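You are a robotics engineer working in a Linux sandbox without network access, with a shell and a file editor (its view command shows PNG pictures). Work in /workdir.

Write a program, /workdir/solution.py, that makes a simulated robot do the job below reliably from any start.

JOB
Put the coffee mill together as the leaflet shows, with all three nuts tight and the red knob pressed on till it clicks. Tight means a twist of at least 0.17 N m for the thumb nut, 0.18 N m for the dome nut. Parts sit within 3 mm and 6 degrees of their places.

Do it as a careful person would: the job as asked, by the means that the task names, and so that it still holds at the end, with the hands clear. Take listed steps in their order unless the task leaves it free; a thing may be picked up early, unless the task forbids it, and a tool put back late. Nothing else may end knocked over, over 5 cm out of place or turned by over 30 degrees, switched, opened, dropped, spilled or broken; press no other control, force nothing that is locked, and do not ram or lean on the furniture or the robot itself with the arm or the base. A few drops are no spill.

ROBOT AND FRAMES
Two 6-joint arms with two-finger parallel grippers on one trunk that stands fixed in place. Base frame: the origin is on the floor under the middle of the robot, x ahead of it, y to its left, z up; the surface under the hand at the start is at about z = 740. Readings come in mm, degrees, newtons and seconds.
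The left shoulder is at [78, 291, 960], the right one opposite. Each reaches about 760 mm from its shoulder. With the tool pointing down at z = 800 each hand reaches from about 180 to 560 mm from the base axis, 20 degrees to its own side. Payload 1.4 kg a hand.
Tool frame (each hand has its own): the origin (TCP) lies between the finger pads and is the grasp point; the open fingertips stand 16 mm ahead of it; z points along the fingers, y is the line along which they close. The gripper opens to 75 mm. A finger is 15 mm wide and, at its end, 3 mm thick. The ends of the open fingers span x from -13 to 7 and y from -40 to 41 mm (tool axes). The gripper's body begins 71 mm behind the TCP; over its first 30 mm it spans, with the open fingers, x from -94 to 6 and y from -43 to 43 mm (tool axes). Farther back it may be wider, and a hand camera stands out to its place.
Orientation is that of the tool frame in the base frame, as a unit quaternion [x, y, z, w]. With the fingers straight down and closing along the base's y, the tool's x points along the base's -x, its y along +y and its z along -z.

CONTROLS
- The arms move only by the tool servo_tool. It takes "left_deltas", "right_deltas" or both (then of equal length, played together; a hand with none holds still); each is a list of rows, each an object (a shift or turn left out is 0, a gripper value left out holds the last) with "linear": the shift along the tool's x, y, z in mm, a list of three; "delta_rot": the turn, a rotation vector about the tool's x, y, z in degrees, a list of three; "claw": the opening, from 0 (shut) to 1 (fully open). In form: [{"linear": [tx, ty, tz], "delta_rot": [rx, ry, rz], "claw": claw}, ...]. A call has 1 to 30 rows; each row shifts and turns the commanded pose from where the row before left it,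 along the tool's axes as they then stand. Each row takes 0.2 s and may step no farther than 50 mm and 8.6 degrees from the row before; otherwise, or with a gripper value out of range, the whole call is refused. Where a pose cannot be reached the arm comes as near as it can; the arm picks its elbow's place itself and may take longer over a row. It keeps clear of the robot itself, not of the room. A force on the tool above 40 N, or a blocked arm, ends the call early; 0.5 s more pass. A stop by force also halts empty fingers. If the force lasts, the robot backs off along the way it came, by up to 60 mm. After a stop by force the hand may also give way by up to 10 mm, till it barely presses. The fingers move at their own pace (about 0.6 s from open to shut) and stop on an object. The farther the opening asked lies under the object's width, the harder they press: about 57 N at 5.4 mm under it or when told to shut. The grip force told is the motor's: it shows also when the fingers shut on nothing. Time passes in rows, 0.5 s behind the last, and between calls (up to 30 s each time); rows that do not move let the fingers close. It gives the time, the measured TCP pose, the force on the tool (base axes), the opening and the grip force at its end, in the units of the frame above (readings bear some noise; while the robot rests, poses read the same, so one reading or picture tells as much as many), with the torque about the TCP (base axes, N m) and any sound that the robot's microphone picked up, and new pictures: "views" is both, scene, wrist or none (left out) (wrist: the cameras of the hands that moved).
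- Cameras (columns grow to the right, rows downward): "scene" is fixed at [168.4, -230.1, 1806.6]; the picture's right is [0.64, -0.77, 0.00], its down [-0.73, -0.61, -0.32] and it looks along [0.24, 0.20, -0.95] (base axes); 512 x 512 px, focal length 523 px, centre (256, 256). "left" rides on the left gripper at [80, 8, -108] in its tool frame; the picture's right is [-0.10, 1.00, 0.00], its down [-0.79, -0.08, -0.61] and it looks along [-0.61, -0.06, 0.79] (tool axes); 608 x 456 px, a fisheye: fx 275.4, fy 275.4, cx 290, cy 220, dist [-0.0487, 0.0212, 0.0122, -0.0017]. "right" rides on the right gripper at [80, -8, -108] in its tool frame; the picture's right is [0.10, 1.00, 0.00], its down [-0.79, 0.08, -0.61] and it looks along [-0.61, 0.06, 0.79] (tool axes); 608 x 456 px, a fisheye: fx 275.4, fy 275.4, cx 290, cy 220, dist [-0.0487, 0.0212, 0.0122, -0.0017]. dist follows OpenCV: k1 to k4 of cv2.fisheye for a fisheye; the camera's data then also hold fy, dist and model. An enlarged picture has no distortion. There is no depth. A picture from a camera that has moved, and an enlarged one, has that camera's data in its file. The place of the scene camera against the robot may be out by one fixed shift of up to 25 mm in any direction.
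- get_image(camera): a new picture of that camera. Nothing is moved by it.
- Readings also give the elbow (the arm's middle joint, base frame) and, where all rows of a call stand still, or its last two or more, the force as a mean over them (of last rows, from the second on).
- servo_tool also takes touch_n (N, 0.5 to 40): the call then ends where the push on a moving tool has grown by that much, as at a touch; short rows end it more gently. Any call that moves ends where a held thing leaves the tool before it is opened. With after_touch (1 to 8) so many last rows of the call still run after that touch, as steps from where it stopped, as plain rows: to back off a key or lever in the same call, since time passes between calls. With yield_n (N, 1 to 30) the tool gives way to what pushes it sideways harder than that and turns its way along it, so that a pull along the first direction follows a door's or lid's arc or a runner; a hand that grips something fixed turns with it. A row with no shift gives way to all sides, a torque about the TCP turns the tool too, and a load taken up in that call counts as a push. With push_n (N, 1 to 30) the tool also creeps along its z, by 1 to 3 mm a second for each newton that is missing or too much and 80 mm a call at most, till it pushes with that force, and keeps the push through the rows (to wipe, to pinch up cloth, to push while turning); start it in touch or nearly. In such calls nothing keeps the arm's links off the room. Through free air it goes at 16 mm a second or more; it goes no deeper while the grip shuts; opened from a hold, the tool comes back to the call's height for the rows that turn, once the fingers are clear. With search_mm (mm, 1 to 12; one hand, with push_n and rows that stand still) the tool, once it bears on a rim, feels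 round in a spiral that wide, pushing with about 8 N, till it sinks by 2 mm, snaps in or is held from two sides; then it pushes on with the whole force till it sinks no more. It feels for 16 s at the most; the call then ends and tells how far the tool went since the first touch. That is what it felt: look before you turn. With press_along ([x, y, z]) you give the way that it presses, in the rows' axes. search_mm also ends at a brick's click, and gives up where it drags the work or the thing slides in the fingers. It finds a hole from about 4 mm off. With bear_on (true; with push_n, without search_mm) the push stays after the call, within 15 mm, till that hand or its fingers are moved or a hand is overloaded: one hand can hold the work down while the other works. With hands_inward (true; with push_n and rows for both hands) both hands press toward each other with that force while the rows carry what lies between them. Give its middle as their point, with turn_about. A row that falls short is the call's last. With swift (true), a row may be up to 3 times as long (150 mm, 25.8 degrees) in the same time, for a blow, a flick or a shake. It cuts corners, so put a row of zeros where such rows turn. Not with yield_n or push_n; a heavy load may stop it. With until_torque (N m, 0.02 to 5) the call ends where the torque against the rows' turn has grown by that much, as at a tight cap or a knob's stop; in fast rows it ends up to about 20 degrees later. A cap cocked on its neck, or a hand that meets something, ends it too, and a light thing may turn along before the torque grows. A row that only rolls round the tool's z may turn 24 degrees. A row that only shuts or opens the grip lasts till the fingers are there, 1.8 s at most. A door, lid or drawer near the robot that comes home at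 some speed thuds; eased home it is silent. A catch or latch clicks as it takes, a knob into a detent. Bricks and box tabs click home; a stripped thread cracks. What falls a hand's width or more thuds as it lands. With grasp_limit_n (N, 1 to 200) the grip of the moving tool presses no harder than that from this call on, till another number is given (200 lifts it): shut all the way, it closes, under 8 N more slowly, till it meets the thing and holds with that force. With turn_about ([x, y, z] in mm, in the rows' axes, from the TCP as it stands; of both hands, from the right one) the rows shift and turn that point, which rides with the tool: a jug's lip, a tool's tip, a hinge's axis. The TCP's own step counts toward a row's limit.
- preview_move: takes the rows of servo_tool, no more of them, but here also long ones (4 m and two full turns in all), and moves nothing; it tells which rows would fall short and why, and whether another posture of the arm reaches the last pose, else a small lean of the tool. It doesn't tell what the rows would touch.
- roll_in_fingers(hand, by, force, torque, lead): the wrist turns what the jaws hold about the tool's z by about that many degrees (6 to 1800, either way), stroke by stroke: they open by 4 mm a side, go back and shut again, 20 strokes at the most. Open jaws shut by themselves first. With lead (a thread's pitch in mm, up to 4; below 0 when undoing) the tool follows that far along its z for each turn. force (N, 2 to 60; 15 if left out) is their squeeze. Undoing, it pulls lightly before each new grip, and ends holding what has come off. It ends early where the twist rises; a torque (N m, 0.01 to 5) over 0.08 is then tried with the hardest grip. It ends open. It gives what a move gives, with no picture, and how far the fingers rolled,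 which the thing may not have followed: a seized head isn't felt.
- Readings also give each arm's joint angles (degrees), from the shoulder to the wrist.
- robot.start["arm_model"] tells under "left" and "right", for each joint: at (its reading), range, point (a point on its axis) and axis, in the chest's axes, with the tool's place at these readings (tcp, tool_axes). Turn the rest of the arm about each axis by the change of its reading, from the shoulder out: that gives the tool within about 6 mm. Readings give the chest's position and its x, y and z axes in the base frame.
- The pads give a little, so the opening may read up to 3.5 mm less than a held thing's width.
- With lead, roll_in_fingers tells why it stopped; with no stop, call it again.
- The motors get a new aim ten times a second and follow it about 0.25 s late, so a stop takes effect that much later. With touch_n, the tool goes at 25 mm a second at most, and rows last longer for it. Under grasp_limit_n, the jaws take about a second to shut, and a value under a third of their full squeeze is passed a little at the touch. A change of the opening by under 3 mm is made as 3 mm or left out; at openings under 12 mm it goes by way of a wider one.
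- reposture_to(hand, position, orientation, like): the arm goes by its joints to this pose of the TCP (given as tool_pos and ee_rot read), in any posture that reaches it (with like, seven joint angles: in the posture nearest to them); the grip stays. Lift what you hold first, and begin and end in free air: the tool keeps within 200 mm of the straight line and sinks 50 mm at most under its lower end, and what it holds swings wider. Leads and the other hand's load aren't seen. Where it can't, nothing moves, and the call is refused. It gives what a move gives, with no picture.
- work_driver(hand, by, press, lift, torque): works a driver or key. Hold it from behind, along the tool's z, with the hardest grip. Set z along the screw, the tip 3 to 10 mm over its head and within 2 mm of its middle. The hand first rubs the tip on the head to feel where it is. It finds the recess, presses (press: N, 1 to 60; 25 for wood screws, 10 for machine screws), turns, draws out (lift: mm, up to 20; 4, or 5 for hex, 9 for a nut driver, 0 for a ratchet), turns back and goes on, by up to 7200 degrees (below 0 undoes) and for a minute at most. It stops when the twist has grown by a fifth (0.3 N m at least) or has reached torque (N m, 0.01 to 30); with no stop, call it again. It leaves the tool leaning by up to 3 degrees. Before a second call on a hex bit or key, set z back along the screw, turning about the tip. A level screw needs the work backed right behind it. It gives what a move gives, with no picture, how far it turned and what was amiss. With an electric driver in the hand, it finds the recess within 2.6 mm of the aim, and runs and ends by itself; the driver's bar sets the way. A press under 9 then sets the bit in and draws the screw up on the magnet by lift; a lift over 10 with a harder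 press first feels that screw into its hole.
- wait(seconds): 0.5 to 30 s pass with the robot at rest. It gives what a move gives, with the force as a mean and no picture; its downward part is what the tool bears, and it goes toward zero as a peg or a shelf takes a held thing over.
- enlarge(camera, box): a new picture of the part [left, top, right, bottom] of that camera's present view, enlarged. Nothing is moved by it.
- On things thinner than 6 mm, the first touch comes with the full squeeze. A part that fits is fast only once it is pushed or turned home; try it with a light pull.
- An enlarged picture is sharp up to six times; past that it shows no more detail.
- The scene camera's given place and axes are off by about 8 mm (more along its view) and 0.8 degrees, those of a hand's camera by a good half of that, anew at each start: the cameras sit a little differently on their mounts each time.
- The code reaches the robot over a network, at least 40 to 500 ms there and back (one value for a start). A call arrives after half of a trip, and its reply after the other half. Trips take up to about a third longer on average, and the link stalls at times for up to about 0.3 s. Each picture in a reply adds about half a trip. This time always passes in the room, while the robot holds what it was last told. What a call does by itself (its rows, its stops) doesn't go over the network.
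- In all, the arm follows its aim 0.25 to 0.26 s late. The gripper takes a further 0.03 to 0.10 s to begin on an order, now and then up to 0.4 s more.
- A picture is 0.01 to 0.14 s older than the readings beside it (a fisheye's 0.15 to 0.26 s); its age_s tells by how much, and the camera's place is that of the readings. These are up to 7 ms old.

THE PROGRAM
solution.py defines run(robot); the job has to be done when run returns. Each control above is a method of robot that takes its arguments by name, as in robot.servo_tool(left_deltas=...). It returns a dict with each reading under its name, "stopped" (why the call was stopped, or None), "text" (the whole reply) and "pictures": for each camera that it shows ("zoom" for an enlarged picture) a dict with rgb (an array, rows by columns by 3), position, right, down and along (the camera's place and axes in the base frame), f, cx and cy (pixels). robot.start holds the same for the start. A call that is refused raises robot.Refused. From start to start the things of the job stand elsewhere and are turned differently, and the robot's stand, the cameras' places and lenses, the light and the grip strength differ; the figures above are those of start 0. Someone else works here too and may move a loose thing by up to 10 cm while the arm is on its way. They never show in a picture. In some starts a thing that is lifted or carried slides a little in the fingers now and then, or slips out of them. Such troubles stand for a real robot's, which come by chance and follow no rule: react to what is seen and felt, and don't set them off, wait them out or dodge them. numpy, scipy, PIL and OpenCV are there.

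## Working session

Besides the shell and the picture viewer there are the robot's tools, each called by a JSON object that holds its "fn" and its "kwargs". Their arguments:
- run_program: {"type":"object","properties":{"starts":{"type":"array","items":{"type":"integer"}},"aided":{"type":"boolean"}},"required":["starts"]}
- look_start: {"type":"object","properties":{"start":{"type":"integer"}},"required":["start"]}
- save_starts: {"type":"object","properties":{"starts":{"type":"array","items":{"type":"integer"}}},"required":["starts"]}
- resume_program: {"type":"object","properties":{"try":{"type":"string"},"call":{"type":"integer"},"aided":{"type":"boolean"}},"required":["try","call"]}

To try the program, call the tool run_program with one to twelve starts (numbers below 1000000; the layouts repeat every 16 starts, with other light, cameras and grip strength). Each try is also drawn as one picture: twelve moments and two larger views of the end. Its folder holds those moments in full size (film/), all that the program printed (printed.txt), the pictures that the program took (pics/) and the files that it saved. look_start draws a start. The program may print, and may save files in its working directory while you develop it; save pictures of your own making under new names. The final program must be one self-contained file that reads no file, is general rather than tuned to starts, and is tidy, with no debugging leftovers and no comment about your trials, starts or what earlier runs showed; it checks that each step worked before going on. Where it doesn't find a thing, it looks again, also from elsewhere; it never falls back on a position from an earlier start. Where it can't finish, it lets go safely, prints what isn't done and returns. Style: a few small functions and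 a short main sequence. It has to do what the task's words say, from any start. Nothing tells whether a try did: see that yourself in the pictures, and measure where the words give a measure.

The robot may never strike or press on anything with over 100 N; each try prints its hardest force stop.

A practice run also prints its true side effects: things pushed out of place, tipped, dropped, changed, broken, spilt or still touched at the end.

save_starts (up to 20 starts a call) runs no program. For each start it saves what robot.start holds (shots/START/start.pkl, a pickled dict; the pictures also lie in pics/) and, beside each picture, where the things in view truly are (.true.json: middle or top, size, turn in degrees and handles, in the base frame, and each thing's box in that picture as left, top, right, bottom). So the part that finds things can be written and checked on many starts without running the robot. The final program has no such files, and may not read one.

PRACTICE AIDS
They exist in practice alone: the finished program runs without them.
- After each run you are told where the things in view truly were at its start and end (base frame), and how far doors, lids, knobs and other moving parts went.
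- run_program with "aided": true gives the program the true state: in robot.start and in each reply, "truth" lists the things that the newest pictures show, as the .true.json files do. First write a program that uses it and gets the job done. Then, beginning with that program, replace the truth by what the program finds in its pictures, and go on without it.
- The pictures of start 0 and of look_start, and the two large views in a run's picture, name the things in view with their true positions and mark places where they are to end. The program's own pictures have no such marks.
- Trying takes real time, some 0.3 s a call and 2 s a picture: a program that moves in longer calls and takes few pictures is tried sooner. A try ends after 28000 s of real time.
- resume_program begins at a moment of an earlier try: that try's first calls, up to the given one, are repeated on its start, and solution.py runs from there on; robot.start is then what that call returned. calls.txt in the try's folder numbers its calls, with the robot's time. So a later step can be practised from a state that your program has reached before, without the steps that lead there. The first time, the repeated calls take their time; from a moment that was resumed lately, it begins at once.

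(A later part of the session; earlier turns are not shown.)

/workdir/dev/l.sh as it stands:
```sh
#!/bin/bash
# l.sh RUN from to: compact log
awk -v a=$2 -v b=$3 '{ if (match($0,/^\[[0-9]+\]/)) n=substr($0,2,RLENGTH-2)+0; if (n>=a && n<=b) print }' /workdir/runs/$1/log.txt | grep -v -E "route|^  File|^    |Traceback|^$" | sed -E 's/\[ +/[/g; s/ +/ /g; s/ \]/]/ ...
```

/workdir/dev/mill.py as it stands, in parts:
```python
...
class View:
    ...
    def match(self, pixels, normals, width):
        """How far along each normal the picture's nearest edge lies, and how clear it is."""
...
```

{"fn": "run_program", "kwargs": {"starts": [32,33,34,37,39,40,41,42,43,44,45,47]}}

```text
start 32: the program ran to its end; ended at 3103 s after 1334 calls; force stops 0; side effects: none; picture: runs/038_start32/film.png
truly, at the start (base frame, mm): mill case middle [481.0, 15.0, 796.0], turned -86.0 degrees; grounds drawer middle [298.0, 193.0, 763.0], turned -95.0 degrees; burr spindle middle [571.0, -260.0, 797.0], turned 163.0 degrees; ring burr middle [537.0, 179.0, 751.0], turned 45.0 degrees; copper hopper middle [438.0, 191.0, 763.0], turned -91.0 degrees; bearing bush middle [335.0, 89.0, 754.0], turned 27.0 degrees; hopper lid middle [579.0, 283.0, 747.0], turned -160.0 degrees; notched collar middle [433.0, -254.0, 744.0], turned 5.0 degrees; mill crank middle [297.0, -73.0, 753.0], turned -125.0 degrees; thumb nut middle [298.0, -164.0, 747.0], turned -45.0 degrees; thumb nut middle [371.0, -32.0, 747.0], turned 15.0 degrees; dome nut middle [448.0, -180.0, 749.0], turned -124.0 degrees; crank knob middle [369.0, -234.0, 753.0], turned 91.0 degrees; spindle rest middle [535.0, -128.0, 750.0], turned 90.0 degrees; dark bar middle [302.0, 485.0, 748.0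], turned -90.0 degrees; dark bar middle [252.0, 485.0, 748.0], turned -90.0 degrees
truly, at the end (base frame, mm): mill case middle [296.0, -30.0, 796.0], turned -78.0 degrees; grounds drawer middle [273.0, -36.0, 775.0], turned -78.0 degrees; ring burr middle [295.0, -31.0, 841.0], turned -79.0 degrees; copper hopper middle [294.0, -31.0, 863.0], turned 147.0 degrees; hopper lid middle [294.0, -31.0, 893.0], turned 102.0 degrees; notched collar middle [295.0, -31.0, 905.0], turned -110.0 degrees; mill crank middle [304.0, -70.0, 925.0], turned -79.0 degrees; thumb nut middle [352.0, -67.0, 850.0], turned -73.0 degrees; thumb nut middle [239.0, 7.0, 850.0], turned 176.0 degrees; dome nut middle [295.0, -31.0, 932.0], turned -43.0 degrees; crank knob middle [312.0, -111.0, 939.0], turned -161.0 degrees; dark bar middle [302.0, 485.0, 748.0], turned -90.0 degrees; dark bar middle [252.0, 485.0, 748.0], turned -90.0 degrees; linen tray middle [485.0, 480.0, 763.0], turned -90.0 degrees
[121] !! the thumb nut is not where it was <assemble insert_drawer stand_case carry pick_up take approach locate>
[821] !! the right arm was held up: stopped in row 6 (right hand): the held thing left the tool; the commanded pose is now the measured one <assemble screw_dome_nut __init__ __init__ travel follow send>
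[942] !! the right hand has caught on something <assemble screw_dome_nut finish tighten settle>
[1014] !! the right hand has caught on something <assemble screw_dome_nut finish tighten settle>
[1019] !! the right arm can't reach there <free_hands withdraw move follow>
[1216] !! the knob is not where it was <assemble mount_knob __init__ fetch pick_up take approach locate>
['The mill is together.\n'] cpu 495

start 33: the program ran to its end; ended at 2620 s after 1077 calls; force stops 0; side effects: none; picture: runs/038_start33/film.png
truly, at the start (base frame, mm): mill case middle [319.0, 115.0, 796.0], turned -81.0 degrees; grounds drawer middle [330.0, 313.0, 763.0], turned -96.0 degrees; burr spindle middle [548.0, 117.0, 797.0], turned 72.0 degrees; ring burr middle [544.0, 227.0, 751.0], turned -1.0 degrees; copper hopper middle [464.0, 206.0, 763.0], turned -92.0 degrees; bearing bush middle [454.0, -114.0, 754.0], turned 99.0 degrees; hopper lid middle [583.0, 348.0, 747.0], turned -90.0 degrees; notched collar middle [546.0, -206.0, 744.0], turned 73.0 degrees; mill crank middle [320.0, -212.0, 753.0], turned -143.0 degrees; thumb nut middle [476.0, 10.0, 747.0], turned -40.0 degrees; thumb nut middle [397.0, -158.0, 747.0], turned -83.0 degrees; dome nut middle [357.0, -80.0, 749.0], turned -8.0 degrees; crank knob middle [484.0, -215.0, 753.0], turned 119.0 degrees; dark bar middle [302.0, 535.0, 748.0], turned -90.0 degrees; seal stand middle [379.0, -710.0, 749.0], turned 90.0 degrees; dark bar middle [252.0, 535.0, 748.0], turned -90.0 degrees
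truly, at the end (base frame, mm): mill case middle [282.0, 39.0, 796.0], turned -11.0 degrees; grounds drawer middle [276.0, 16.0, 775.0], turned -12.0 degrees; burr spindle middle [283.0, 39.0, 875.0], turned -112.0 degrees; ring burr middle [282.0, 38.0, 841.0], turned 169.0 degrees; copper hopper middle [282.0, 39.0, 863.0], turned -147.0 degrees; bearing bush middle [282.0, 39.0, 888.0], turned 94.0 degrees; hopper lid middle [283.0, 38.0, 893.0], turned -54.0 degrees; notched collar middle [282.0, 39.0, 906.0], turned 79.0 degrees; mill crank middle [323.0, 30.0, 924.0], turned -12.0 degrees; thumb nut middle [338.0, 76.0, 850.0], turned 18.0 degrees; thumb nut middle [225.0, 1.0, 850.0], turned 36.0 degrees; dome nut middle [283.0, 39.0, 932.0], turned -128.0 degrees; crank knob middle [363.0, 21.0, 937.0], turned 128.0 degrees; dark bar middle [302.0, 535.0, 748.0], turned -90.0 degrees; dark bar middle [252.0, 535.0, 748.0], turned -90.0 degrees; linen tray middle [485.0, 530.0, 763.0], turned -90.0 degrees
[293] !! the ring burr does not go in <assemble <lambda> mount enter>
[744] !! the lid does not go in <assemble mount enter>
['The mill is together.\n'] cpu 369

start 34: the program ran to its end; ended at 2620 s after 987 calls; force stops 0; side effects: none; picture: runs/038_start34/film.png
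truly, at the start (base frame, mm): mill case middle [454.0, 23.0, 796.0], turned -83.0 degrees; grounds drawer middle [259.0, 181.0, 763.0], turned -85.0 degrees; burr spindle middle [220.0, -63.0, 797.0], turned -16.0 degrees; ring burr middle [489.0, 171.0, 751.0], turned 156.0 degrees; copper hopper middle [398.0, 248.0, 763.0], turned -92.0 degrees; bearing bush middle [269.0, -99.0, 754.0], turned -97.0 degrees; hopper lid middle [488.0, 255.0, 747.0], turned -88.0 degrees; notched collar middle [279.0, -246.0, 744.0], turned -56.0 degrees; mill crank middle [319.0, -8.0, 753.0], turned 81.0 degrees; thumb nut middle [381.0, -122.0, 747.0], turned 22.0 degrees; thumb nut middle [342.0, -221.0, 747.0], turned -153.0 degrees; dome nut middle [228.0, -168.0, 749.0], turned 111.0 degrees; crank knob middle [522.0, -269.0, 753.0], turned 50.0 degrees; spindle rest middle [485.0, -128.0, 750.0], turned 90.0 degrees; coffee mill leaflet middle [651.0, 76.0, 873.0], turned -91.0 degrees; dark bar middle [252.0, 485.0, 748.0], turned -90.0 degrees
truly, at the end (base frame, mm): mill case middle [285.0, 44.0, 796.0], turned -98.0 degrees; grounds drawer middle [262.0, 47.0, 775.0], turned -98.0 degrees; burr spindle middle [285.0, 43.0, 875.0], turned 72.0 degrees; ring burr middle [285.0, 43.0, 841.0], turned -98.0 degrees; copper hopper middle [285.0, 43.0, 863.0], turned 127.0 degrees; bearing bush middle [285.0, 43.0, 888.0], turned -105.0 degrees; hopper lid middle [285.0, 42.0, 893.0], turned 74.0 degrees; notched collar middle [285.0, 43.0, 905.0], turned -59.0 degrees; mill crank middle [279.0, 2.0, 923.0], turned -99.0 degrees; thumb nut middle [244.0, 99.0, 850.0], turned -141.0 degrees; thumb nut middle [326.0, -10.0, 850.0], turned 92.0 degrees; dome nut middle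 [285.0, 42.0, 932.0], turned -158.0 degrees; crank knob middle [272.0, -40.0, 936.0], turned -57.0 degrees; dark bar middle [252.0, 485.0, 748.0], turned -90.0 degrees; dark bar middle [202.0, 485.0, 748.0], turned -90.0 degrees; linen tray middle [435.0, 480.0, 763.0], turned -90.0 degrees
[829] !! the left arm was held up: stopped in row 1 (right hand): the held thing left the tool; the commanded pose is now the measured one <assemble screw_dome_nut finish turn_to follow send>
[944] !! the knob is not on the mill <assemble mount_knob leave see>
['The mill is together.\n'] cpu 375

start 37: the program ran to its end; ended at 2119 s after 1023 calls; force stops 0; side effects: none; picture: runs/038_start37/film.png
truly, at the start (base frame, mm): mill case middle [449.0, -107.0, 796.0], turned -90.0 degrees; grounds drawer middle [274.0, 49.0, 763.0], turned 96.0 degrees; burr spindle middle [221.0, -324.0, 797.0], turned 163.0 degrees; ring burr middle [315.0, -61.0, 751.0], turned 21.0 degrees; copper hopper middle [412.0, 80.0, 763.0], turned -90.0 degrees; bearing bush middle [504.0, -388.0, 754.0], turned -1.0 degrees; hopper lid middle [504.0, 137.0, 747.0], turned -100.0 degrees; notched collar middle [217.0, -142.0, 744.0], turned -129.0 degrees; mill crank middle [314.0, -249.0, 753.0], turned 165.0 degrees; thumb nut middle [462.0, -355.0, 747.0], turned 67.0 degrees; thumb nut middle [308.0, -316.0, 747.0], turned 89.0 degrees; dome nut middle [408.0, -330.0, 749.0], turned 4.0 degrees; crank knob middle [400.0, -412.0, 753.0], turned 31.0 degrees; dark bar middle [252.0, 335.0, 748.0], turned -90.0 degrees; dark bar middle [202.0, 335.0, 748.0], turned -90.0 degrees; linen tray middle [435.0, 330.0, 763.0], turned -90.0 degrees
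truly, at the end (base frame, mm): mill case middle [320.0, -89.0, 796.0], turned -90.0 degrees; grounds drawer middle [296.0, -89.0, 775.0], turned -90.0 degrees; burr spindle middle [320.0, -90.0, 875.0], turned 80.0 degrees; ring burr middle [319.0, -90.0, 841.0], turned -90.0 degrees; copper hopper middle [319.0, -90.0, 863.0], turned -45.0 degrees; bearing bush middle [319.0, -90.0, 887.0], turned -73.0 degrees; hopper lid middle [319.0, -91.0, 893.0], turned -157.0 degrees; notched collar middle [319.0, -90.0, 905.0], turned 25.0 degrees; mill crank middle [319.0, -131.0, 924.0], turned -91.0 degrees; thumb nut middle [272.0, -41.0, 850.0], turned -161.0 degrees; thumb nut middle [368.0, -138.0, 850.0], turned -21.0 degrees; dome nut middle [320.0, -91.0, 932.0], turned 106.0 degrees; crank knob middle [318.0, -173.0, 938.0], turned -95.0 degrees; dark bar middle [252.0, 335.0, 748.0], turned -90.0 degrees; dark bar middle [202.0, 335.0, 748.0], turned -90.0 degrees; blue mailer right inner wall middle [309.0, 523.0, 741.0], turned to -0.0 degrees (shut 90.0, open 0.0)
truly, parts that move: blue mailer right inner wall turns from 90 (shut) to 0 (open) degrees: -0 at the start, -0 to -0 on the way, -0 at the end
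[630] !! the lid is not on the mill <assemble mount leave see>
[674] !! the collar is not on the mill <assemble mount leave see>
['The mill is together.\n'] cpu 396

start 39: the program ran to its end; ended at 2365 s after 994 calls; force stops 0; side effects: none; picture: runs/038_start39/film.png
truly, at the start (base frame, mm): mill case middle [362.0, -4.0, 796.0], turned -83.0 degrees; grounds drawer middle [218.0, 207.0, 763.0], turned -46.0 degrees; burr spindle middle [471.0, -28.0, 797.0], turned -85.0 degrees; ring burr middle [451.0, 162.0, 751.0], turned -25.0 degrees; copper hopper middle [363.0, 225.0, 763.0], turned -92.0 degrees; bearing bush middle [561.0, -240.0, 754.0], turned -24.0 degrees; hopper lid middle [466.0, 295.0, 747.0], turned -90.0 degrees; notched collar middle [232.0, -106.0, 744.0], turned 176.0 degrees; mill crank middle [194.0, -225.0, 753.0], turned -171.0 degrees; thumb nut middle [270.0, -158.0, 747.0], turned 80.0 degrees; thumb nut middle [366.0, -135.0, 747.0], turned -108.0 degrees; dome nut middle [422.0, -227.0, 749.0], turned 143.0 degrees; crank knob middle [286.0, -230.0, 753.0], turned 135.0 degrees; spindle rest middle [435.0, -128.0, 750.0], turned 90.0 degrees; coffee mill leaflet middle [597.0, 22.0, 873.0], turned -90.0 degrees; linen tray middle [385.0, 480.0, 763.0], turned -90.0 degrees
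truly, at the end (base frame, mm): mill case middle [323.0, 35.0, 796.0], turned -155.0 degrees; grounds drawer middle [314.0, 57.0, 775.0], turned -155.0 degrees; burr spindle middle [323.0, 35.0, 875.0], turned 15.0 degrees; ring burr middle [324.0, 35.0, 841.0], turned 25.0 degrees; copper hopper middle [323.0, 34.0, 863.0], turned -110.0 degrees; bearing bush middle [323.0, 34.0, 887.0], turned -8.0 degrees; hopper lid middle [322.0, 34.0, 893.0], turned 161.0 degrees; notched collar middle [322.0, 35.0, 905.0], turned 64.0 degrees; mill crank middle [285.0, 18.0, 924.0], turned -155.0 degrees; thumb nut middle [300.0, -29.0, 850.0], turned -138.0 degrees; thumb nut middle [346.0, 99.0, 850.0], turned 122.0 degrees; dome nut middle [322.0, 34.0, 932.0], turned -125.0 degrees; crank knob middle [248.0, 0.0, 938.0], turned -51.0 degrees; dark bar middle [202.0, 485.0, 748.0], turned -90.0 degrees; linen tray middle [385.0, 480.0, 763.0], turned -90.0 degrees; spindle rest middle [435.0, -128.0, 750.0], turned 90.0 degrees
truly, parts that move: blue mailer right inner wall turns from 90 (shut) to 0 (open) degrees: -0 at the start, -0 to -0 on the way, -0 at the end
[806] !! the left arm was held up: stopped in row 1 (right hand): the held thing left the tool; the commanded pose is now the measured one <assemble screw_dome_nut finish turn_to follow send>
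['The mill is together.\n'] cpu 411

start 40: the program ran to its end; ended at 2342 s after 1112 calls; force stops 0; side effects: none; picture: runs/038_start40/film.png
truly, at the start (base frame, mm): mill case middle [410.0, -67.0, 796.0], turned -178.0 degrees; grounds drawer middle [270.0, 101.0, 763.0], turned 170.0 degrees; burr spindle middle [502.0, -331.0, 797.0], turned -7.0 degrees; ring burr middle [487.0, 92.0, 751.0], turned -74.0 degrees; copper hopper middle [408.0, 123.0, 763.0], turned -89.0 degrees; bearing bush middle [357.0, -183.0, 754.0], turned 55.0 degrees; hopper lid middle [576.0, 189.0, 747.0], turned 10.0 degrees; notched collar middle [623.0, -340.0, 744.0], turned -58.0 degrees; mill crank middle [257.0, -294.0, 753.0], turned -78.0 degrees; thumb nut middle [375.0, -328.0, 747.0], turned -21.0 degrees; thumb nut middle [273.0, -33.0, 747.0], turned 17.0 degrees; dome nut middle [318.0, -332.0, 749.0], turned 69.0 degrees; crank knob middle [263.0, -195.0, 753.0], turned -69.0 degrees; spindle rest middle [485.0, -228.0, 750.0], turned 90.0 degrees; coffee mill leaflet middle [647.0, -78.0, 873.0], turned -90.0 degrees; dark bar middle [252.0, 385.0, 748.0], turned -90.0 degrees
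truly, at the end (base frame, mm): mill case middle [263.0, -72.0, 796.0], turned 166.0 degrees; grounds drawer middle [270.0, -49.0, 775.0], turned 166.0 degrees; ring burr middle [264.0, -71.0, 841.0], turned -14.0 degrees; copper hopper middle [264.0, -71.0, 863.0], turned -150.0 degrees; hopper lid middle [263.0, -71.0, 893.0], turned -51.0 degrees; notched collar middle [263.0, -71.0, 906.0], turned -64.0 degrees; mill crank middle [224.0, -62.0, 924.0], turned 166.0 degrees; thumb nut middle [322.0, -37.0, 850.0], turned 126.0 degrees; thumb nut middle [205.0, -106.0, 850.0], turned 170.0 degrees; dome nut middle [263.0, -72.0, 932.0], turned 46.0 degrees; crank knob middle [184.0, -52.0, 938.0], turned -25.0 degrees; dark bar middle [252.0, 385.0, 748.0], turned -90.0 degrees; dark bar middle [202.0, 385.0, 748.0], turned -90.0 degrees; linen tray middle [435.0, 380.0, 763.0], turned -90.0 degrees; blue mailer right inner wall middle [309.0, 573.0, 741.0], turned to -0.0 degrees (shut 90.0, open 0.0); spindle rest middle [485.0, -228.0, 750.0], turned 90.0 degrees
truly, parts that move: blue mailer right inner wall turns from 90 (shut) to 0 (open) degrees: -0 at the start, -0 to -0 on the way, -0 at the end
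[227] !! the ring burr is not where it was <assemble <lambda> mount __init__ fetch pick_up take approach locate>
[964] !! the right arm was held up: stopped in row 1 (right hand): the held thing left the tool; the commanded pose is now the measured one <assemble mount_knob __init__ fetch carry set_down travel follow send>
['The mill is together.\n'] cpu 426

start 41: the program ran to its end; ended at 2637 s after 1240 calls; force stops 0; side effects: none; picture: runs/038_start41/film.png
truly, at the start (base frame, mm): mill case middle [489.0, 29.0, 796.0], turned -104.0 degrees; grounds drawer middle [319.0, 175.0, 763.0], turned -92.0 degrees; burr spindle middle [338.0, 75.0, 797.0], turned -40.0 degrees; ring burr middle [547.0, 176.0, 751.0], turned 2.0 degrees; copper hopper middle [445.0, 225.0, 763.0], turned -83.0 degrees; bearing bush middle [470.0, -230.0, 754.0], turned 179.0 degrees; hopper lid middle [633.0, 294.0, 747.0], turned -158.0 degrees; notched collar middle [336.0, 9.0, 744.0], turned -45.0 degrees; mill crank middle [364.0, -139.0, 753.0], turned -100.0 degrees; thumb nut middle [453.0, -107.0, 747.0], turned 1.0 degrees; thumb nut middle [513.0, -225.0, 747.0], turned -153.0 degrees; dome nut middle [606.0, -234.0, 749.0], turned 48.0 degrees; crank knob middle [285.0, -115.0, 753.0], turned -136.0 degrees; dark bar middle [302.0, 485.0, 748.0], turned -90.0 degrees; dark bar middle [252.0, 485.0, 748.0], turned -90.0 degrees; linen tray middle [485.0, 480.0, 763.0], turned -90.0 degrees
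truly, at the end (base frame, mm): mill case middle [293.0, 35.0, 796.0], turned -92.0 degrees; grounds drawer middle [269.0, 35.0, 775.0], turned -92.0 degrees; ring burr middle [293.0, 35.0, 841.0], turned -93.0 degrees; copper hopper middle [293.0, 35.0, 863.0], turned -48.0 degrees; hopper lid middle [293.0, 34.0, 893.0], turned 150.0 degrees; notched collar middle [293.0, 35.0, 906.0], turned -108.0 degrees; mill crank middle [292.0, -7.0, 924.0], turned -91.0 degrees; thumb nut middle [339.0, -15.0, 850.0], turned -109.0 degrees; thumb nut middle [247.0, 85.0, 850.0], turned 1.0 degrees; dome nut middle [293.0, 34.0, 932.0], turned 29.0 degrees; crank knob middle [291.0, -48.0, 938.0], turned -23.0 degrees; dark bar middle [302.0, 485.0, 748.0], turned -90.0 degrees; dark bar middle [252.0, 485.0, 748.0], turned -90.0 degrees; linen tray middle [485.0, 480.0, 763.0], turned -90.0 degrees
[929] !! the knob lies where no grip serves <assemble mount_knob __init__ fetch carry>
[958] !! the knob lies where no grip serves <assemble mount_knob __init__ fetch carry>
[987] !! the knob lies where no grip serves <assemble mount_knob __init__ fetch carry>
[1016] !! the knob lies where no grip serves <assemble mount_knob __init__ fetch carry>
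[1045] !! the knob lies where no grip serves <assemble mount_knob __init__ fetch carry>
[1074] !! the knob lies where no grip serves <assemble mount_knob __init__ fetch carry>
['The mill is together.\n'] cpu 464

start 42: the program ran to its end; ended at 2598 s after 1091 calls; force stops 1, the hardest at 40 N; side effects: none; picture: runs/038_start42/film.png
truly, at the start (base frame, mm): mill case middle [504.0, 23.0, 796.0], turned -86.0 degrees; grounds drawer middle [342.0, 199.0, 763.0], turned -13.0 degrees; burr spindle middle [295.0, 63.0, 797.0], turned -115.0 degrees; ring burr middle [661.0, 309.0, 751.0], turned 17.0 degrees; copper hopper middle [469.0, 247.0, 763.0], turned -94.0 degrees; bearing bush middle [354.0, -157.0, 754.0], turned 145.0 degrees; hopper lid middle [576.0, 289.0, 747.0], turned -85.0 degrees; notched collar middle [286.0, -33.0, 744.0], turned -3.0 degrees; mill crank middle [398.0, -97.0, 753.0], turned 4.0 degrees; thumb nut middle [547.0, -240.0, 747.0], turned -157.0 degrees; thumb nut middle [283.0, -122.0, 747.0], turned 121.0 degrees; dome nut middle [599.0, -237.0, 749.0], turned -19.0 degrees; crank knob middle [495.0, -238.0, 753.0], turned 2.0 degrees; spindle rest middle [535.0, -128.0, 750.0], turned 90.0 degrees; coffee mill leaflet middle [697.0, 22.0, 873.0], turned -90.0 degrees; dark bar middle [302.0, 485.0, 748.0], turned -90.0 degrees
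truly, at the end (base frame, mm): mill case middle [378.0, 139.0, 796.0], turned -151.0 degrees; grounds drawer middle [366.0, 159.0, 775.0], turned -151.0 degrees; copper hopper middle [378.0, 139.0, 863.0], turned 74.0 degrees; hopper lid middle [376.0, 139.0, 893.0], turned -137.0 degrees; notched collar middle [376.0, 138.0, 906.0], turned -103.0 degrees; mill crank middle [341.0, 119.0, 924.0], turned -151.0 degrees; thumb nut middle [396.0, 205.0, 850.0], turned -33.0 degrees; thumb nut middle [359.0, 74.0, 850.0], turned -95.0 degrees; dome nut middle [376.0, 138.0, 932.0], turned -61.0 degrees; crank knob middle [304.0, 99.0, 937.0], turned 23.0 degrees; dark bar middle [302.0, 485.0, 748.0], turned -90.0 degrees; dark bar middle [252.0, 485.0, 748.0], turned -90.0 degrees; linen tray middle [485.0, 480.0, 763.0], turned -90.0 degrees; blue mailer right inner wall middle [359.0, 673.0, 741.0], turned to -0.0 degrees (shut 90.0, open 0.0)
truly, parts that move: blue mailer right inner wall turns from 90 (shut) to 0 (open) degrees: -0 at the start, -0 to -0 on the way, -0 at the end
[722] !! the dome nut is not where it was <assemble screw_dome_nut __init__ __init__ fetch carry set_down locate>
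[875] !! the right arm was held up: stopped in row 3 (right hand): the force on the tool passed its limit at 40 N (the readings are from after the stop); the commanded pose is now the measured one <assemble mount_knob __init__ fetch pick_up take approach move settle nudge send>
[963] !! the knob is not on the mill <assemble mount_knob press_knob approach locate see>
[989] !! the knob is not on the mill <assemble mount_knob watch see>
[1000] !! the knob is not on the mill <assemble mount_knob watch see>
['The mill is together.\n'] cpu 408

start 43: the program ran to its end; ended at 2328 s after 1126 calls; force stops 0; side effects: none; picture: runs/038_start43/film.png
truly, at the start (base frame, mm): mill case middle [312.0, -55.0, 796.0], turned -2.0 degrees; grounds drawer middle [219.0, 157.0, 763.0], turned -90.0 degrees; burr spindle middle [457.0, 22.0, 797.0], turned 16.0 degrees; ring burr middle [453.0, 130.0, 751.0], turned -56.0 degrees; copper hopper middle [370.0, 146.0, 763.0], turned -86.0 degrees; bearing bush middle [463.0, -240.0, 754.0], turned 31.0 degrees; hopper lid middle [473.0, 220.0, 747.0], turned -90.0 degrees; notched collar middle [273.0, -181.0, 744.0], turned -144.0 degrees; mill crank middle [262.0, -266.0, 753.0], turned 174.0 degrees; thumb nut middle [505.0, -295.0, 747.0], turned -136.0 degrees; thumb nut middle [464.0, -59.0, 747.0], turned 148.0 degrees; dome nut middle [186.0, -145.0, 749.0], turned 91.0 degrees; crank knob middle [326.0, -176.0, 753.0], turned 90.0 degrees; spindle rest middle [435.0, -178.0, 750.0], turned 90.0 degrees; coffee mill leaflet middle [602.0, -51.0, 873.0], turned -90.0 degrees
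truly, at the end (base frame, mm): mill case middle [275.0, 35.0, 796.0], turned 32.0 degrees; grounds drawer middle [288.0, 16.0, 775.0], turned 32.0 degrees; burr spindle middle [275.0, 36.0, 875.0], turned 112.0 degrees; ring burr middle [275.0, 36.0, 841.0], turned 33.0 degrees; copper hopper middle [275.0, 36.0, 863.0], turned -103.0 degrees; bearing bush middle [275.0, 36.0, 888.0], turned 7.0 degrees; hopper lid middle [276.0, 37.0, 893.0], turned 155.0 degrees; notched collar middle [276.0, 36.0, 906.0], turned 145.0 degrees; mill crank middle [311.0, 58.0, 924.0], turned 32.0 degrees; thumb nut middle [290.0, 101.0, 850.0], turned 95.0 degrees; thumb nut middle [259.0, -31.0, 850.0], turned -27.0 degrees; dome nut middle [276.0, 37.0, 932.0], turned 32.0 degrees; crank knob middle [346.0, 80.0, 937.0], turned -84.0 degrees; dark bar middle [202.0, 435.0, 748.0], turned -90.0 degrees; linen tray middle [385.0, 430.0, 763.0], turned -90.0 degrees; spindle rest middle [435.0, -178.0, 750.0], turned 90.0 degrees
truly, parts that move: blue mailer right inner wall turns from 90 (shut) to 0 (open) degrees: -0 at the start, -0 to -0 on the way, -0 at the end
[471] !! the case is not where it was <assemble screw_thumb_nut finish see_nut find see_mill>
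[509] !! the case is not where it was <assemble screw_thumb_nut finish see_nut find see_mill>
[1001] !! the right arm was held up: out of reach <assemble mount_knob turn_crank watch_crank watch travel follow send>
['The mill is together.\n'] cpu 403

start 44: the program ran to its end; ended at 2800 s after 1095 calls; force stops 0; side effects: none; picture: runs/038_start44/film.png
truly, at the start (base frame, mm): mill case middle [494.0, -24.0, 796.0], turned 101.0 degrees; grounds drawer middle [365.0, 191.0, 763.0], turned -84.0 degrees; burr spindle middle [270.0, -146.0, 797.0], turned 61.0 degrees; ring burr middle [320.0, -23.0, 751.0], turned -126.0 degrees; copper hopper middle [516.0, 192.0, 763.0], turned -91.0 degrees; bearing bush middle [538.0, -283.0, 754.0], turned -39.0 degrees; hopper lid middle [652.0, 253.0, 747.0], turned 31.0 degrees; notched collar middle [328.0, -298.0, 744.0], turned -168.0 degrees; mill crank middle [413.0, -358.0, 753.0], turned -125.0 degrees; thumb nut middle [378.0, -189.0, 747.0], turned 154.0 degrees; thumb nut middle [513.0, -238.0, 747.0], turned 99.0 degrees; dome nut middle [248.0, -79.0, 749.0], turned -143.0 degrees; crank knob middle [456.0, -264.0, 753.0], turned -173.0 degrees; spindle rest middle [535.0, -178.0, 750.0], turned 90.0 degrees; dark bar middle [302.0, 435.0, 748.0], turned -90.0 degrees; dark bar middle [252.0, 435.0, 748.0], turned -90.0 degrees
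truly, at the end (base frame, mm): mill case middle [295.0, 41.0, 796.0], turned 84.0 degrees; grounds drawer middle [318.0, 39.0, 775.0], turned 84.0 degrees; burr spindle middle [294.0, 41.0, 875.0], turned -105.0 degrees; ring burr middle [294.0, 41.0, 841.0], turned 84.0 degrees; copper hopper middle [294.0, 41.0, 863.0], turned -51.0 degrees; bearing bush middle [294.0, 41.0, 887.0], turned 23.0 degrees; hopper lid middle [294.0, 42.0, 893.0], turned -170.0 degrees; notched collar middle [294.0, 41.0, 905.0], turned -16.0 degrees; mill crank middle [298.0, 82.0, 924.0], turned 85.0 degrees; thumb nut middle [338.0, -11.0, 850.0], turned 37.0 degrees; thumb nut middle [252.0, 94.0, 850.0], turned -24.0 degrees; dome nut middle [294.0, 41.0, 932.0], turned -95.0 degrees; crank knob middle [302.0, 123.0, 938.0], turned -27.0 degrees; dark bar middle [302.0, 435.0, 748.0], turned -90.0 degrees; dark bar middle [252.0, 435.0, 748.0], turned -90.0 degrees; linen tray middle [485.0, 430.0, 763.0], turned -90.0 degrees
[300] !! the ring burr does not go in <assemble <lambda> mount enter>
[665] !! the lid is not where it was <assemble mount __init__ fetch pick_up take approach locate>
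[741] !! the lid does not go in <assemble mount enter>
['The mill is together.\n'] cpu 438

start 45: the program ran to its end; ended at 2145 s after 991 calls; force stops 0; side effects: none; picture: runs/038_start45/film.png
truly, at the start (base frame, mm): mill case middle [459.0, 81.0, 796.0], turned -5.0 degrees; grounds drawer middle [330.0, 326.0, 763.0], turned -86.0 degrees; burr spindle middle [298.0, -210.0, 797.0], turned 109.0 degrees; ring burr middle [512.0, 231.0, 751.0], turned 135.0 degrees; copper hopper middle [502.0, 321.0, 763.0], turned 174.0 degrees; bearing bush middle [451.0, -92.0, 754.0], turned 68.0 degrees; hopper lid middle [289.0, 104.0, 747.0], turned 76.0 degrees; notched collar middle [460.0, -207.0, 744.0], turned -128.0 degrees; mill crank middle [284.0, -62.0, 753.0], turned -86.0 degrees; thumb nut middle [340.0, 26.0, 747.0], turned 9.0 degrees; thumb nut middle [370.0, -160.0, 747.0], turned -26.0 degrees; dome nut middle [393.0, -35.0, 749.0], turned -113.0 degrees; crank knob middle [427.0, -151.0, 753.0], turned -165.0 degrees; seal stand middle [379.0, -710.0, 749.0], turned 90.0 degrees; scrap tray middle [519.0, -670.0, 753.0], turned -90.0 degrees; spindle rest middle [535.0, -78.0, 750.0], turned 90.0 degrees
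truly, at the end (base frame, mm): mill case middle [373.0, 155.0, 796.0], turned 42.0 degrees; grounds drawer middle [390.0, 138.0, 775.0], turned 42.0 degrees; ring burr middle [374.0, 154.0, 841.0], turned -138.0 degrees; copper hopper middle [374.0, 155.0, 863.0], turned 87.0 degrees; hopper lid middle [375.0, 155.0, 893.0], turned 13.0 degrees; notched collar middle [375.0, 155.0, 906.0], turned -57.0 degrees; mill crank middle [405.0, 183.0, 924.0], turned 42.0 degrees; thumb nut middle [370.0, 87.0, 850.0], turned -92.0 degrees; thumb nut middle [377.0, 222.0, 850.0], turned 111.0 degrees; dome nut middle [375.0, 156.0, 932.0], turned -138.0 degrees; crank knob middle [436.0, 210.0, 937.0], turned 105.0 degrees; dark bar middle [302.0, 535.0, 748.0], turned -90.0 degrees; dark bar middle [252.0, 535.0, 748.0], turned -90.0 degrees; linen tray middle [485.0, 530.0, 763.0], turned -90.0 degrees
[245] !! the left arm can't reach there <assemble <lambda> mount __init__ fetch pick_up take approach settle move follow>
[257] !! the left arm can't reach there <assemble <lambda> mount __init__ fetch pick_up take approach move follow>
[596] !! the left arm can't reach there <assemble mount_bush mount __init__ fetch pick_up take approach move follow>
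[904] !! the knob is not where it was <assemble mount_knob __init__ fetch pick_up take approach locate>
['The mill is together.\n'] cpu 385

start 47: the program ran to its end; ended at 2784 s after 1092 calls; force stops 0; side effects: none; picture: runs/038_start47/film.png
truly, at the start (base frame, mm): mill case middle [533.0, -32.0, 796.0], turned -83.0 degrees; grounds drawer middle [349.0, 95.0, 763.0], turned -74.0 degrees; burr spindle middle [438.0, -294.0, 797.0], turned -137.0 degrees; ring burr middle [392.0, 262.0, 751.0], turned -166.0 degrees; copper hopper middle [525.0, 194.0, 763.0], turned -79.0 degrees; bearing bush middle [511.0, -142.0, 754.0], turned -25.0 degrees; hopper lid middle [632.0, 245.0, 747.0], turned 94.0 degrees; notched collar middle [719.0, -299.0, 744.0], turned -92.0 degrees; mill crank middle [489.0, -237.0, 753.0], turned 0.0 degrees; thumb nut middle [348.0, -203.0, 747.0], turned -117.0 degrees; thumb nut middle [346.0, -7.0, 747.0], turned 162.0 degrees; dome nut middle [400.0, -121.0, 749.0], turned 159.0 degrees; crank knob middle [366.0, -66.0, 753.0], turned -49.0 degrees; dark bar middle [302.0, 435.0, 748.0], turned -90.0 degrees; dark bar middle [352.0, 435.0, 748.0], turned -90.0 degrees
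truly, at the end (base frame, mm): mill case middle [352.0, 123.0, 796.0], turned -158.0 degrees; grounds drawer middle [343.0, 145.0, 775.0], turned -158.0 degrees; ring burr middle [353.0, 124.0, 841.0], turned -158.0 degrees; copper hopper middle [353.0, 124.0, 863.0], turned -113.0 degrees; hopper lid middle [352.0, 123.0, 893.0], turned 44.0 degrees; notched collar middle [353.0, 124.0, 906.0], turned -21.0 degrees; mill crank middle [315.0, 107.0, 924.0], turned -157.0 degrees; thumb nut middle [326.0, 61.0, 850.0], turned -125.0 degrees; thumb nut middle [379.0, 186.0, 850.0], turned -57.0 degrees; dome nut middle [352.0, 123.0, 932.0], turned -47.0 degrees; crank knob middle [277.0, 91.0, 938.0], turned -32.0 degrees; dark bar middle [302.0, 435.0, 748.0], turned -90.0 degrees; dark bar middle [352.0, 435.0, 748.0], turned -90.0 degrees; linen tray middle [535.0, 430.0, 763.0], turned -90.0 degrees; blue mailer right inner wall middle [409.0, 623.0, 741.0], turned to -0.0 degrees (shut 90.0, open 0.0)
truly, parts that move: blue mailer right inner wall turns from 90 (shut) to 0 (open) degrees: -0 at the start, -0 to -0 on the way, -0 at the end
[975] !! the knob is not where it was <assemble mount_knob __init__ fetch pick_up take approach locate>
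[1012] !! the knob is not where it was <assemble mount_knob __init__ fetch pick_up take approach locate>
['The mill is together.\n'] cpu 398
```

```bash
cd /workdir/dev; cat > nuts.py <<'E'
import sys,re,glob
for run in sorted(glob.glob(f'/workdir/runs/{sys.argv[1]}_start*')):
    print(run.split('/')[-1]); cur=[]
    for l in open(run+'/log.txt'):
        m=re.match(r'\[(\d+)\] (stroke|firm) (\S+) (\S+)',l)
        if m: cur.append(('' if m[2]=='firm' else 's')+f'{float(m[3])*100:.0f}')
        elif 'slipped off' in l: cur.append('SLIP')
        elif re.match(r'\[\d+\] nut ',l):
            h=re.findall(r'\[([^\]]*)\]',l)[-1].split()[2]; cur.append(f'(h{float(h):.1f})')
        elif '!!' in l and cur: cur.append('!!')
        elif l.startswith('== done') and cur:
            k=[i for i,c in enumerate(cur) if re.fullmatch(r'-?\d+',c)]
            print('  ',l.split()[2],' '.join(cur[max(0,(k[0] if k else len(cur))-5):])[-260:]); cur=[]
E
python nuts.py 038
```

```text
038_start32
   thumb (h0.1) s13 s16 s16 (h0.3) 21 21 37 40 (h0.3)
   thumb (h1.5) s10 s8 s11 (h1.6) 23 30 33 34 (h0.7)
   dome !! !! (h-0.9) SLIP (h-0.3) 11 11 16 33 17 13 15 43 16 24 8 1 3 -2 3 (h0.5) -6 9 1 -2 4 -1 -1 7 3 5 2 0 6 7 9 (h-0.6) 4 0 1 1 -2 6 0 4 1 1 -2 30 35 34 54 (h-0.4)
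038_start33
   thumb (h0.3) s12 s15 SLIP (h1.6) 46 49 18 53 (h0.8)
   thumb s8 s21 (h0.6) s20 (h0.7) 23 22 27 30 (h0.7)
   dome (h0.1) s11 s16 s17 (h-0.7) 17 33 64 21 (h-0.4)
038_start34
   thumb s14 (h2.0) s11 s21 (h2.5) 23 44 49 22 (h0.7)
   thumb s5 (h0.1) s15 s19 (h-0.0) 21 25 24 36 (h0.6)
   dome (h0.4) s7 s14 s14 (h0.1) 47 52 28 59 !! (h-0.3) s17 s16 (h0.2) 27 53 65 31 (h0.2)
038_start37
   thumb s3 (h1.2) s24 s26 (h1.1) 28 42 61 28 (h0.7)
   thumb s-1 s0 s14 (h-0.7) (h-0.6) 30 29 33 36 (h0.9)
   dome (h0.9) s12 s12 SLIP (h0.4) 30 -3 4 3 2 1 -3 1 -2 6 1 -5 -3 3 -2 (h0.8) 3 3 1 4 3 3 2 9 20 35 60 34 (h0.2)
038_start39
   thumb (h-0.1) s8 s5 s4 (h0.0) 41 46 20 51 (h0.7)
   thumb s8 s17 (h0.9) s15 (h1.1) 27 31 31 33 (h0.1)
   dome s5 (h0.2) s8 s7 (h-0.4) 19 18 30 52 !! (h-0.5) s7 s0 (h-0.3) 21 17 39 23 23 41 (h0.0)
038_start40
   thumb s13 (h1.2) s13 s23 (h1.1) 39 23 (h1.0) 46 45 (h1.3)
   thumb s10 s4 s9 s23 (h0.2) 16 20 24 26 27 27 (h0.5)
   dome (h0.8) s12 s13 SLIP (h0.4) 36 23 19 28 (h0.1)
038_start41
   thumb (h1.1) s12 s18 s16 (h0.8) 23 54 44 15 (h0.4)
   thumb s5 (h1.1) s0 SLIP (h2.1) 5 -3 -1 -2 -4 10 4 (h2.0) 7 9 11 18 17 23 8 (h2.3) 16 19 23 17 18 27 24 (h2.4) 26 31 (h1.5)
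   dome (h1.6) s8 s16 s19 (h0.2) 19 54 55 27 (h-0.3)
038_start42
   thumb s11 s9 s7 (h0.9) (h0.9) 44 34 29 55 (h0.6)
   thumb s-1 s10 s19 s23 (h1.0) 17 25 24 25 26 24 (h0.8) 28 (h1.0)
   dome (h0.3) s7 s15 s13 (h-0.3) 43 34 64 (h-0.3)
038_start43
   thumb s14 s15 (h1.3) s16 (h1.0) 21 45 55 43 !! (h0.4) s17 s13 (h0.2) 26 46 48 33 !! (h0.3) s14 s15 s11 (h0.2) 16 56 45 32 (h0.9)
   thumb s3 s4 s17 s16 (h1.3) 17 21 16 22 (h1.2) 19 27 32 23 (h0.2)
   dome (h0.5) s7 s15 s19 (h-0.1) 43 72 SLIP (h-0.7) 34 (h1.5)
038_start44
   thumb s5 s21 (h-0.0) s24 (h-0.0) 30 49 30 20 (h0.4)
   thumb s3 (h1.2) s2 SLIP (h0.7) 17 10 10 18 36 34 29 (h0.6)
   dome s-1 (h0.5) s11 s15 (h-0.6) 24 49 26 40 (h0.0)
038_start45
   thumb (h0.2) s9 s16 s18 (h-0.0) 37 47 29 41 (h0.7)
   thumb s-1 s12 (h1.3) s19 (h1.1) 18 21 20 22 24 (h1.1) 22 26 24 29 (h-0.2)
   dome s14 s13 s4 (h-0.5) (h-1.6) 37 32 50 (h-0.5)
038_start47
   thumb s9 s12 s12 (h0.6) (h0.8) 35 37 51 (h0.6)
   thumb (h0.3) s-2 s14 s16 (h0.1) 16 18 19 23 27 20 28 (h0.6) 29 (h1.0)
   dome (h0.4) s8 s4 SLIP (h-0.1) 35 22 27 SLIP (h-0.1)
```

```bash
cd /workdir/dev; ls ../runs/038_start41 | head -30; W=170 ./l.sh 038_start41 915 1110 | grep -E "knob|!!|carry|fetch|found" | cut -c1-150 | head -50
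```

```text
0.pkl
1.pkl
10.pkl
11.pkl
12.pkl
2.pkl
3.pkl
4.pkl
5.pkl
6.pkl
7.pkl
8.pkl
9.pkl
calls.txt
film
film.png
joints.txt
log.txt
pics
printed.txt
solution.py
v
Held up: the knob lies where no grip serves.
[929] !! the knob lies where no grip serves <assemble mount_knob __init__ fetch carry>
[956] inspected knob #296 0.90 d[-0 -0 -0 0 -0 -0] at [281 -122.9 750.2] lean 78.0 [297.5 -110 740]
[956] knob 0.9 [293.43 -110.42 753.93] 77.99
Held up: the knob lies where no grip serves.
[958] !! the knob lies where no grip serves <assemble mount_knob __init__ fetch carry>
[985] inspected knob #300 0.90 d[0 0 0 -0 0 0] at [280.5 -122.4 750.2] lean 78.0 [300 -105 740]
[985] knob 0.9 [292.94 -109.94 753.93] 78.03
Held up: the knob lies where no grip serves.
[987] !! the knob lies where no grip serves <assemble mount_knob __init__ fetch carry>
[1014] inspected knob #304 0.90 d[-0 -0 0 0 0 -0] at [280.2 -122.6 750.1] lean 78.0 [297.5 -107.5 740]
[1014] knob 0.9 [292.56 -110.03 753.87] 78.03
Held up: the knob lies where no grip serves.
[1016] !! the knob lies where no grip serves <assemble mount_knob __init__ fetch carry>
[1043] inspected knob #308 0.88 d[0 0 -0 0 0 -0] at [280.8 -122.2 750.1] lean 78.0 [297.5 -105 740]
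[1043] knob 0.88 [293.21 -109.75 753.88] 77.96
Held up: the knob lies where no grip serves.
[1045] !! the knob lies where no grip serves <assemble mount_knob __init__ fetch carry>
[1072] inspected knob #312 0.88 d[-0 0 0 0 -0 -0] at [280.5 -122.7 750.3] lean 78.1 [300 -105 740]
[1072] knob 0.88 [292.88 -110.24 754.06] 78.07
Held up: the knob lies where no grip serves.
[1074] !! the knob lies where no grip serves <assemble mount_knob __init__ fetch carry>
[1101] inspected knob #316 0.90 d[-0 0 -0 -0 0 0] at [280.6 -122.5 750.4] lean 78.0 [300 -107.5 740]
[1101] knob 0.9 [292.99 -109.99 754.14] 78.01
[1103] carry knob left 0.0 0.01 [304.97 -111.59 749.07] 78.0
[1109] locate knob #319 0.79 d[-0.3 0.4 2 -0.2 0.5 0.1] at [282.2 -121.5 751.1] lean 77.8
```

```bash
cd /workdir/dev; grep -h SOUND ../runs/038_start*/log.txt | cut -d' ' -f3- | sort | uniq -c; for s in 40 45; do W=130 ./l.sh 038_start$s 0 9999 | awk '/== done hopper/,/fetch bush/' | grep -E "fetch|firm|slipped|ends|!!|\] nut|refit mill|== done" | awk '/firm/{f=1} /== done/{f=0; print} f||/fetch|ends/' | cut -c1-110; done
```

```text
     12 snap
== done hopper clock None
[365] fetch thumb nut left 0.0 (np.float64(1.0), np.float64(0.57))
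[385] ends [5 -30]
[573] firm 0.39 23.8 [-1.58 0.01 -0.21 0.23 -0.47 -3.2]
[574] firm 0.23 23.5 [-1.88 0.18 -0.08 0.23 -0.34 -1.73]
[577] refit mill #139 0.89 d[0.6 0.7 0.3 0 -0.1 -0.1] at [253.2 -68.5 740.4] lean 0.4
[577] nut thumb nut #140 0.89 d[0 0.2 -0.1 -0 0 -0] at [195.6 -103.2 844.3] lean 0.3 [0 0.16 1.04 -0.01 0.03 -
[581] firm 0.46 23.3 [-1.62 0.18 0.42 0.45 -0.15 -3.73]
[582] firm 0.45 23.8 [-2.11 -0.11 0.33 0.4 -0.1 -3.41]
[585] refit mill #141 0.87 d[-3.2 -2.4 0.2 -0.2 0.3 0.5] at [257.3 -66.8 740.6] lean 0.3
[585] nut thumb nut #142 0.86 d[0.2 0.3 0.3 0 0 -0] at [199.5 -102.3 844.3] lean 0.3 [0.19 0.25 1.29 0.01 0.02
== done thumb nut clock 1233.7
[588] fetch thumb nut right 0.0 (np.float64(1.0), np.float64(0.86))
[610] ends [45 -75]
[664] firm 0.16 23.3 [1.18 -1.03 -0.33 0.01 -0.1 -1.85]
[665] firm 0.2 23.3 [0.97 -0.81 -0.3 -0.22 -0.23 -1.88]
[666] firm 0.24 23.3 [0.93 -1.12 -0.42 -0.25 -0.24 -1.98]
[667] firm 0.26 23.3 [1.1 -1.12 -0.15 -0.38 -0.27 -2.33]
[668] firm 0.27 23.3 [1.01 -1.37 -0.23 -0.42 -0.13 -2.39]
[669] firm 0.27 23.3 [0.8 -1.1 -0.23 -0.41 0.08 -2.34]
[672] refit mill #164 0.87 d[1.6 -1 -0.4 -0.2 -0.5 -0.1] at [254.9 -68.2 741] lean 0.6
[672] nut thumb nut #165 0.88 d[-0 -0.1 0.3 0 0 0] at [314.3 -33.3 843.3] lean 0.6 [-0.04 -0.14 0.51 0.02 0.01
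== done thumb nut clock 1427.2
[675] fetch bush right 0.0 (np.float64(1.0), np.float64(0.87))
== done hopper clock None
[355] fetch thumb nut left 0.0 (np.float64(1.0), np.float64(0.84))
[371] ends [40 -65]
[442] firm 0.37 23.2 [-0.93 -1.48 -0.27 0.03 0.11 -2.96]
[443] firm 0.47 23.4 [-0.81 -1.65 -0.37 0.05 0.05 -3.95]
[444] firm 0.29 23.7 [-1.01 -0.79 -0.33 0.22 0.14 -1.97]
[445] firm 0.41 23.2 [-0.74 0.92 -0.56 0.35 0.11 -3]
[448] refit mill #105 0.91 d[2.1 1.2 -0.2 0.2 0 0.3] at [391.1 152.9 740.2] lean 0.4
[448] nut thumb nut #106 0.85 d[-0.1 0 0.7 0 -0 -0] at [388.7 84.3 842.9] lean 0.4 [-0.06 0.02 0.73 0.01 -0.01
== done thumb nut clock 1026.3
[480] fetch thumb nut left 0.0 (np.float64(1.0), np.float64(0.82))
[498] ends [35 -45]
[573] firm 0.18 23.7 [0.03 -0.08 -0.73 -0.13 -0.33 -1.09]
[574] firm 0.21 23.7 [0.43 0.28 -0.85 -0.21 -0.42 -1.5]
[575] firm 0.2 23.7 [0.3 -1.01 -0.75 -0.01 -0.5 -1.99]
[576] firm 0.22 23.1 [0.01 -1.55 -0.35 -0.05 -0.33 -2.14]
[577] firm 0.24 23.1 [-0.21 -1.79 -0.49 -0.19 -0.5 -2.24]
[580] refit mill #138 0.91 d[0.1 0.1 -0.2 0.1 0.1 -0.1] at [391.2 151.8 739.6] lean 0.3
[580] nut thumb nut #139 0.90 d[0.1 0.2 0 -0 0 -0] at [395 219.5 843.2] lean 0.3 [0.07 0.18 1.09 -0 0.01 -0]
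[582] firm 0.22 23.1 [0.35 -0.16 -0.87 0.07 -0.37 -1.49]
[583] firm 0.26 23.1 [0.44 -0.01 -0.83 -0.13 -0.38 -1.75]
[584] firm 0.24 23.1 [0.11 -1.58 -0.7 -0.18 -0.37 -2.64]
[585] firm 0.29 23.1 [-0.09 -1.81 -0.76 -0.04 -0.46 -2.47]
[588] refit mill #140 0.88 d[0.8 1.2 0.3 0.3 -0.3 -0.3] at [391 153.7 739.9] lean 0.5
[588] nut thumb nut #141 0.86 d[0.3 0.1 -1.2 0 0 -0] at [395.1 220.9 842.8] lean 0.5 [0.25 0.1 -0.16 0.03 0.02
== done thumb nut clock 1311.1
[591] fetch bush left 16.0 (np.float64(0.7), np.float64(0.6))
```

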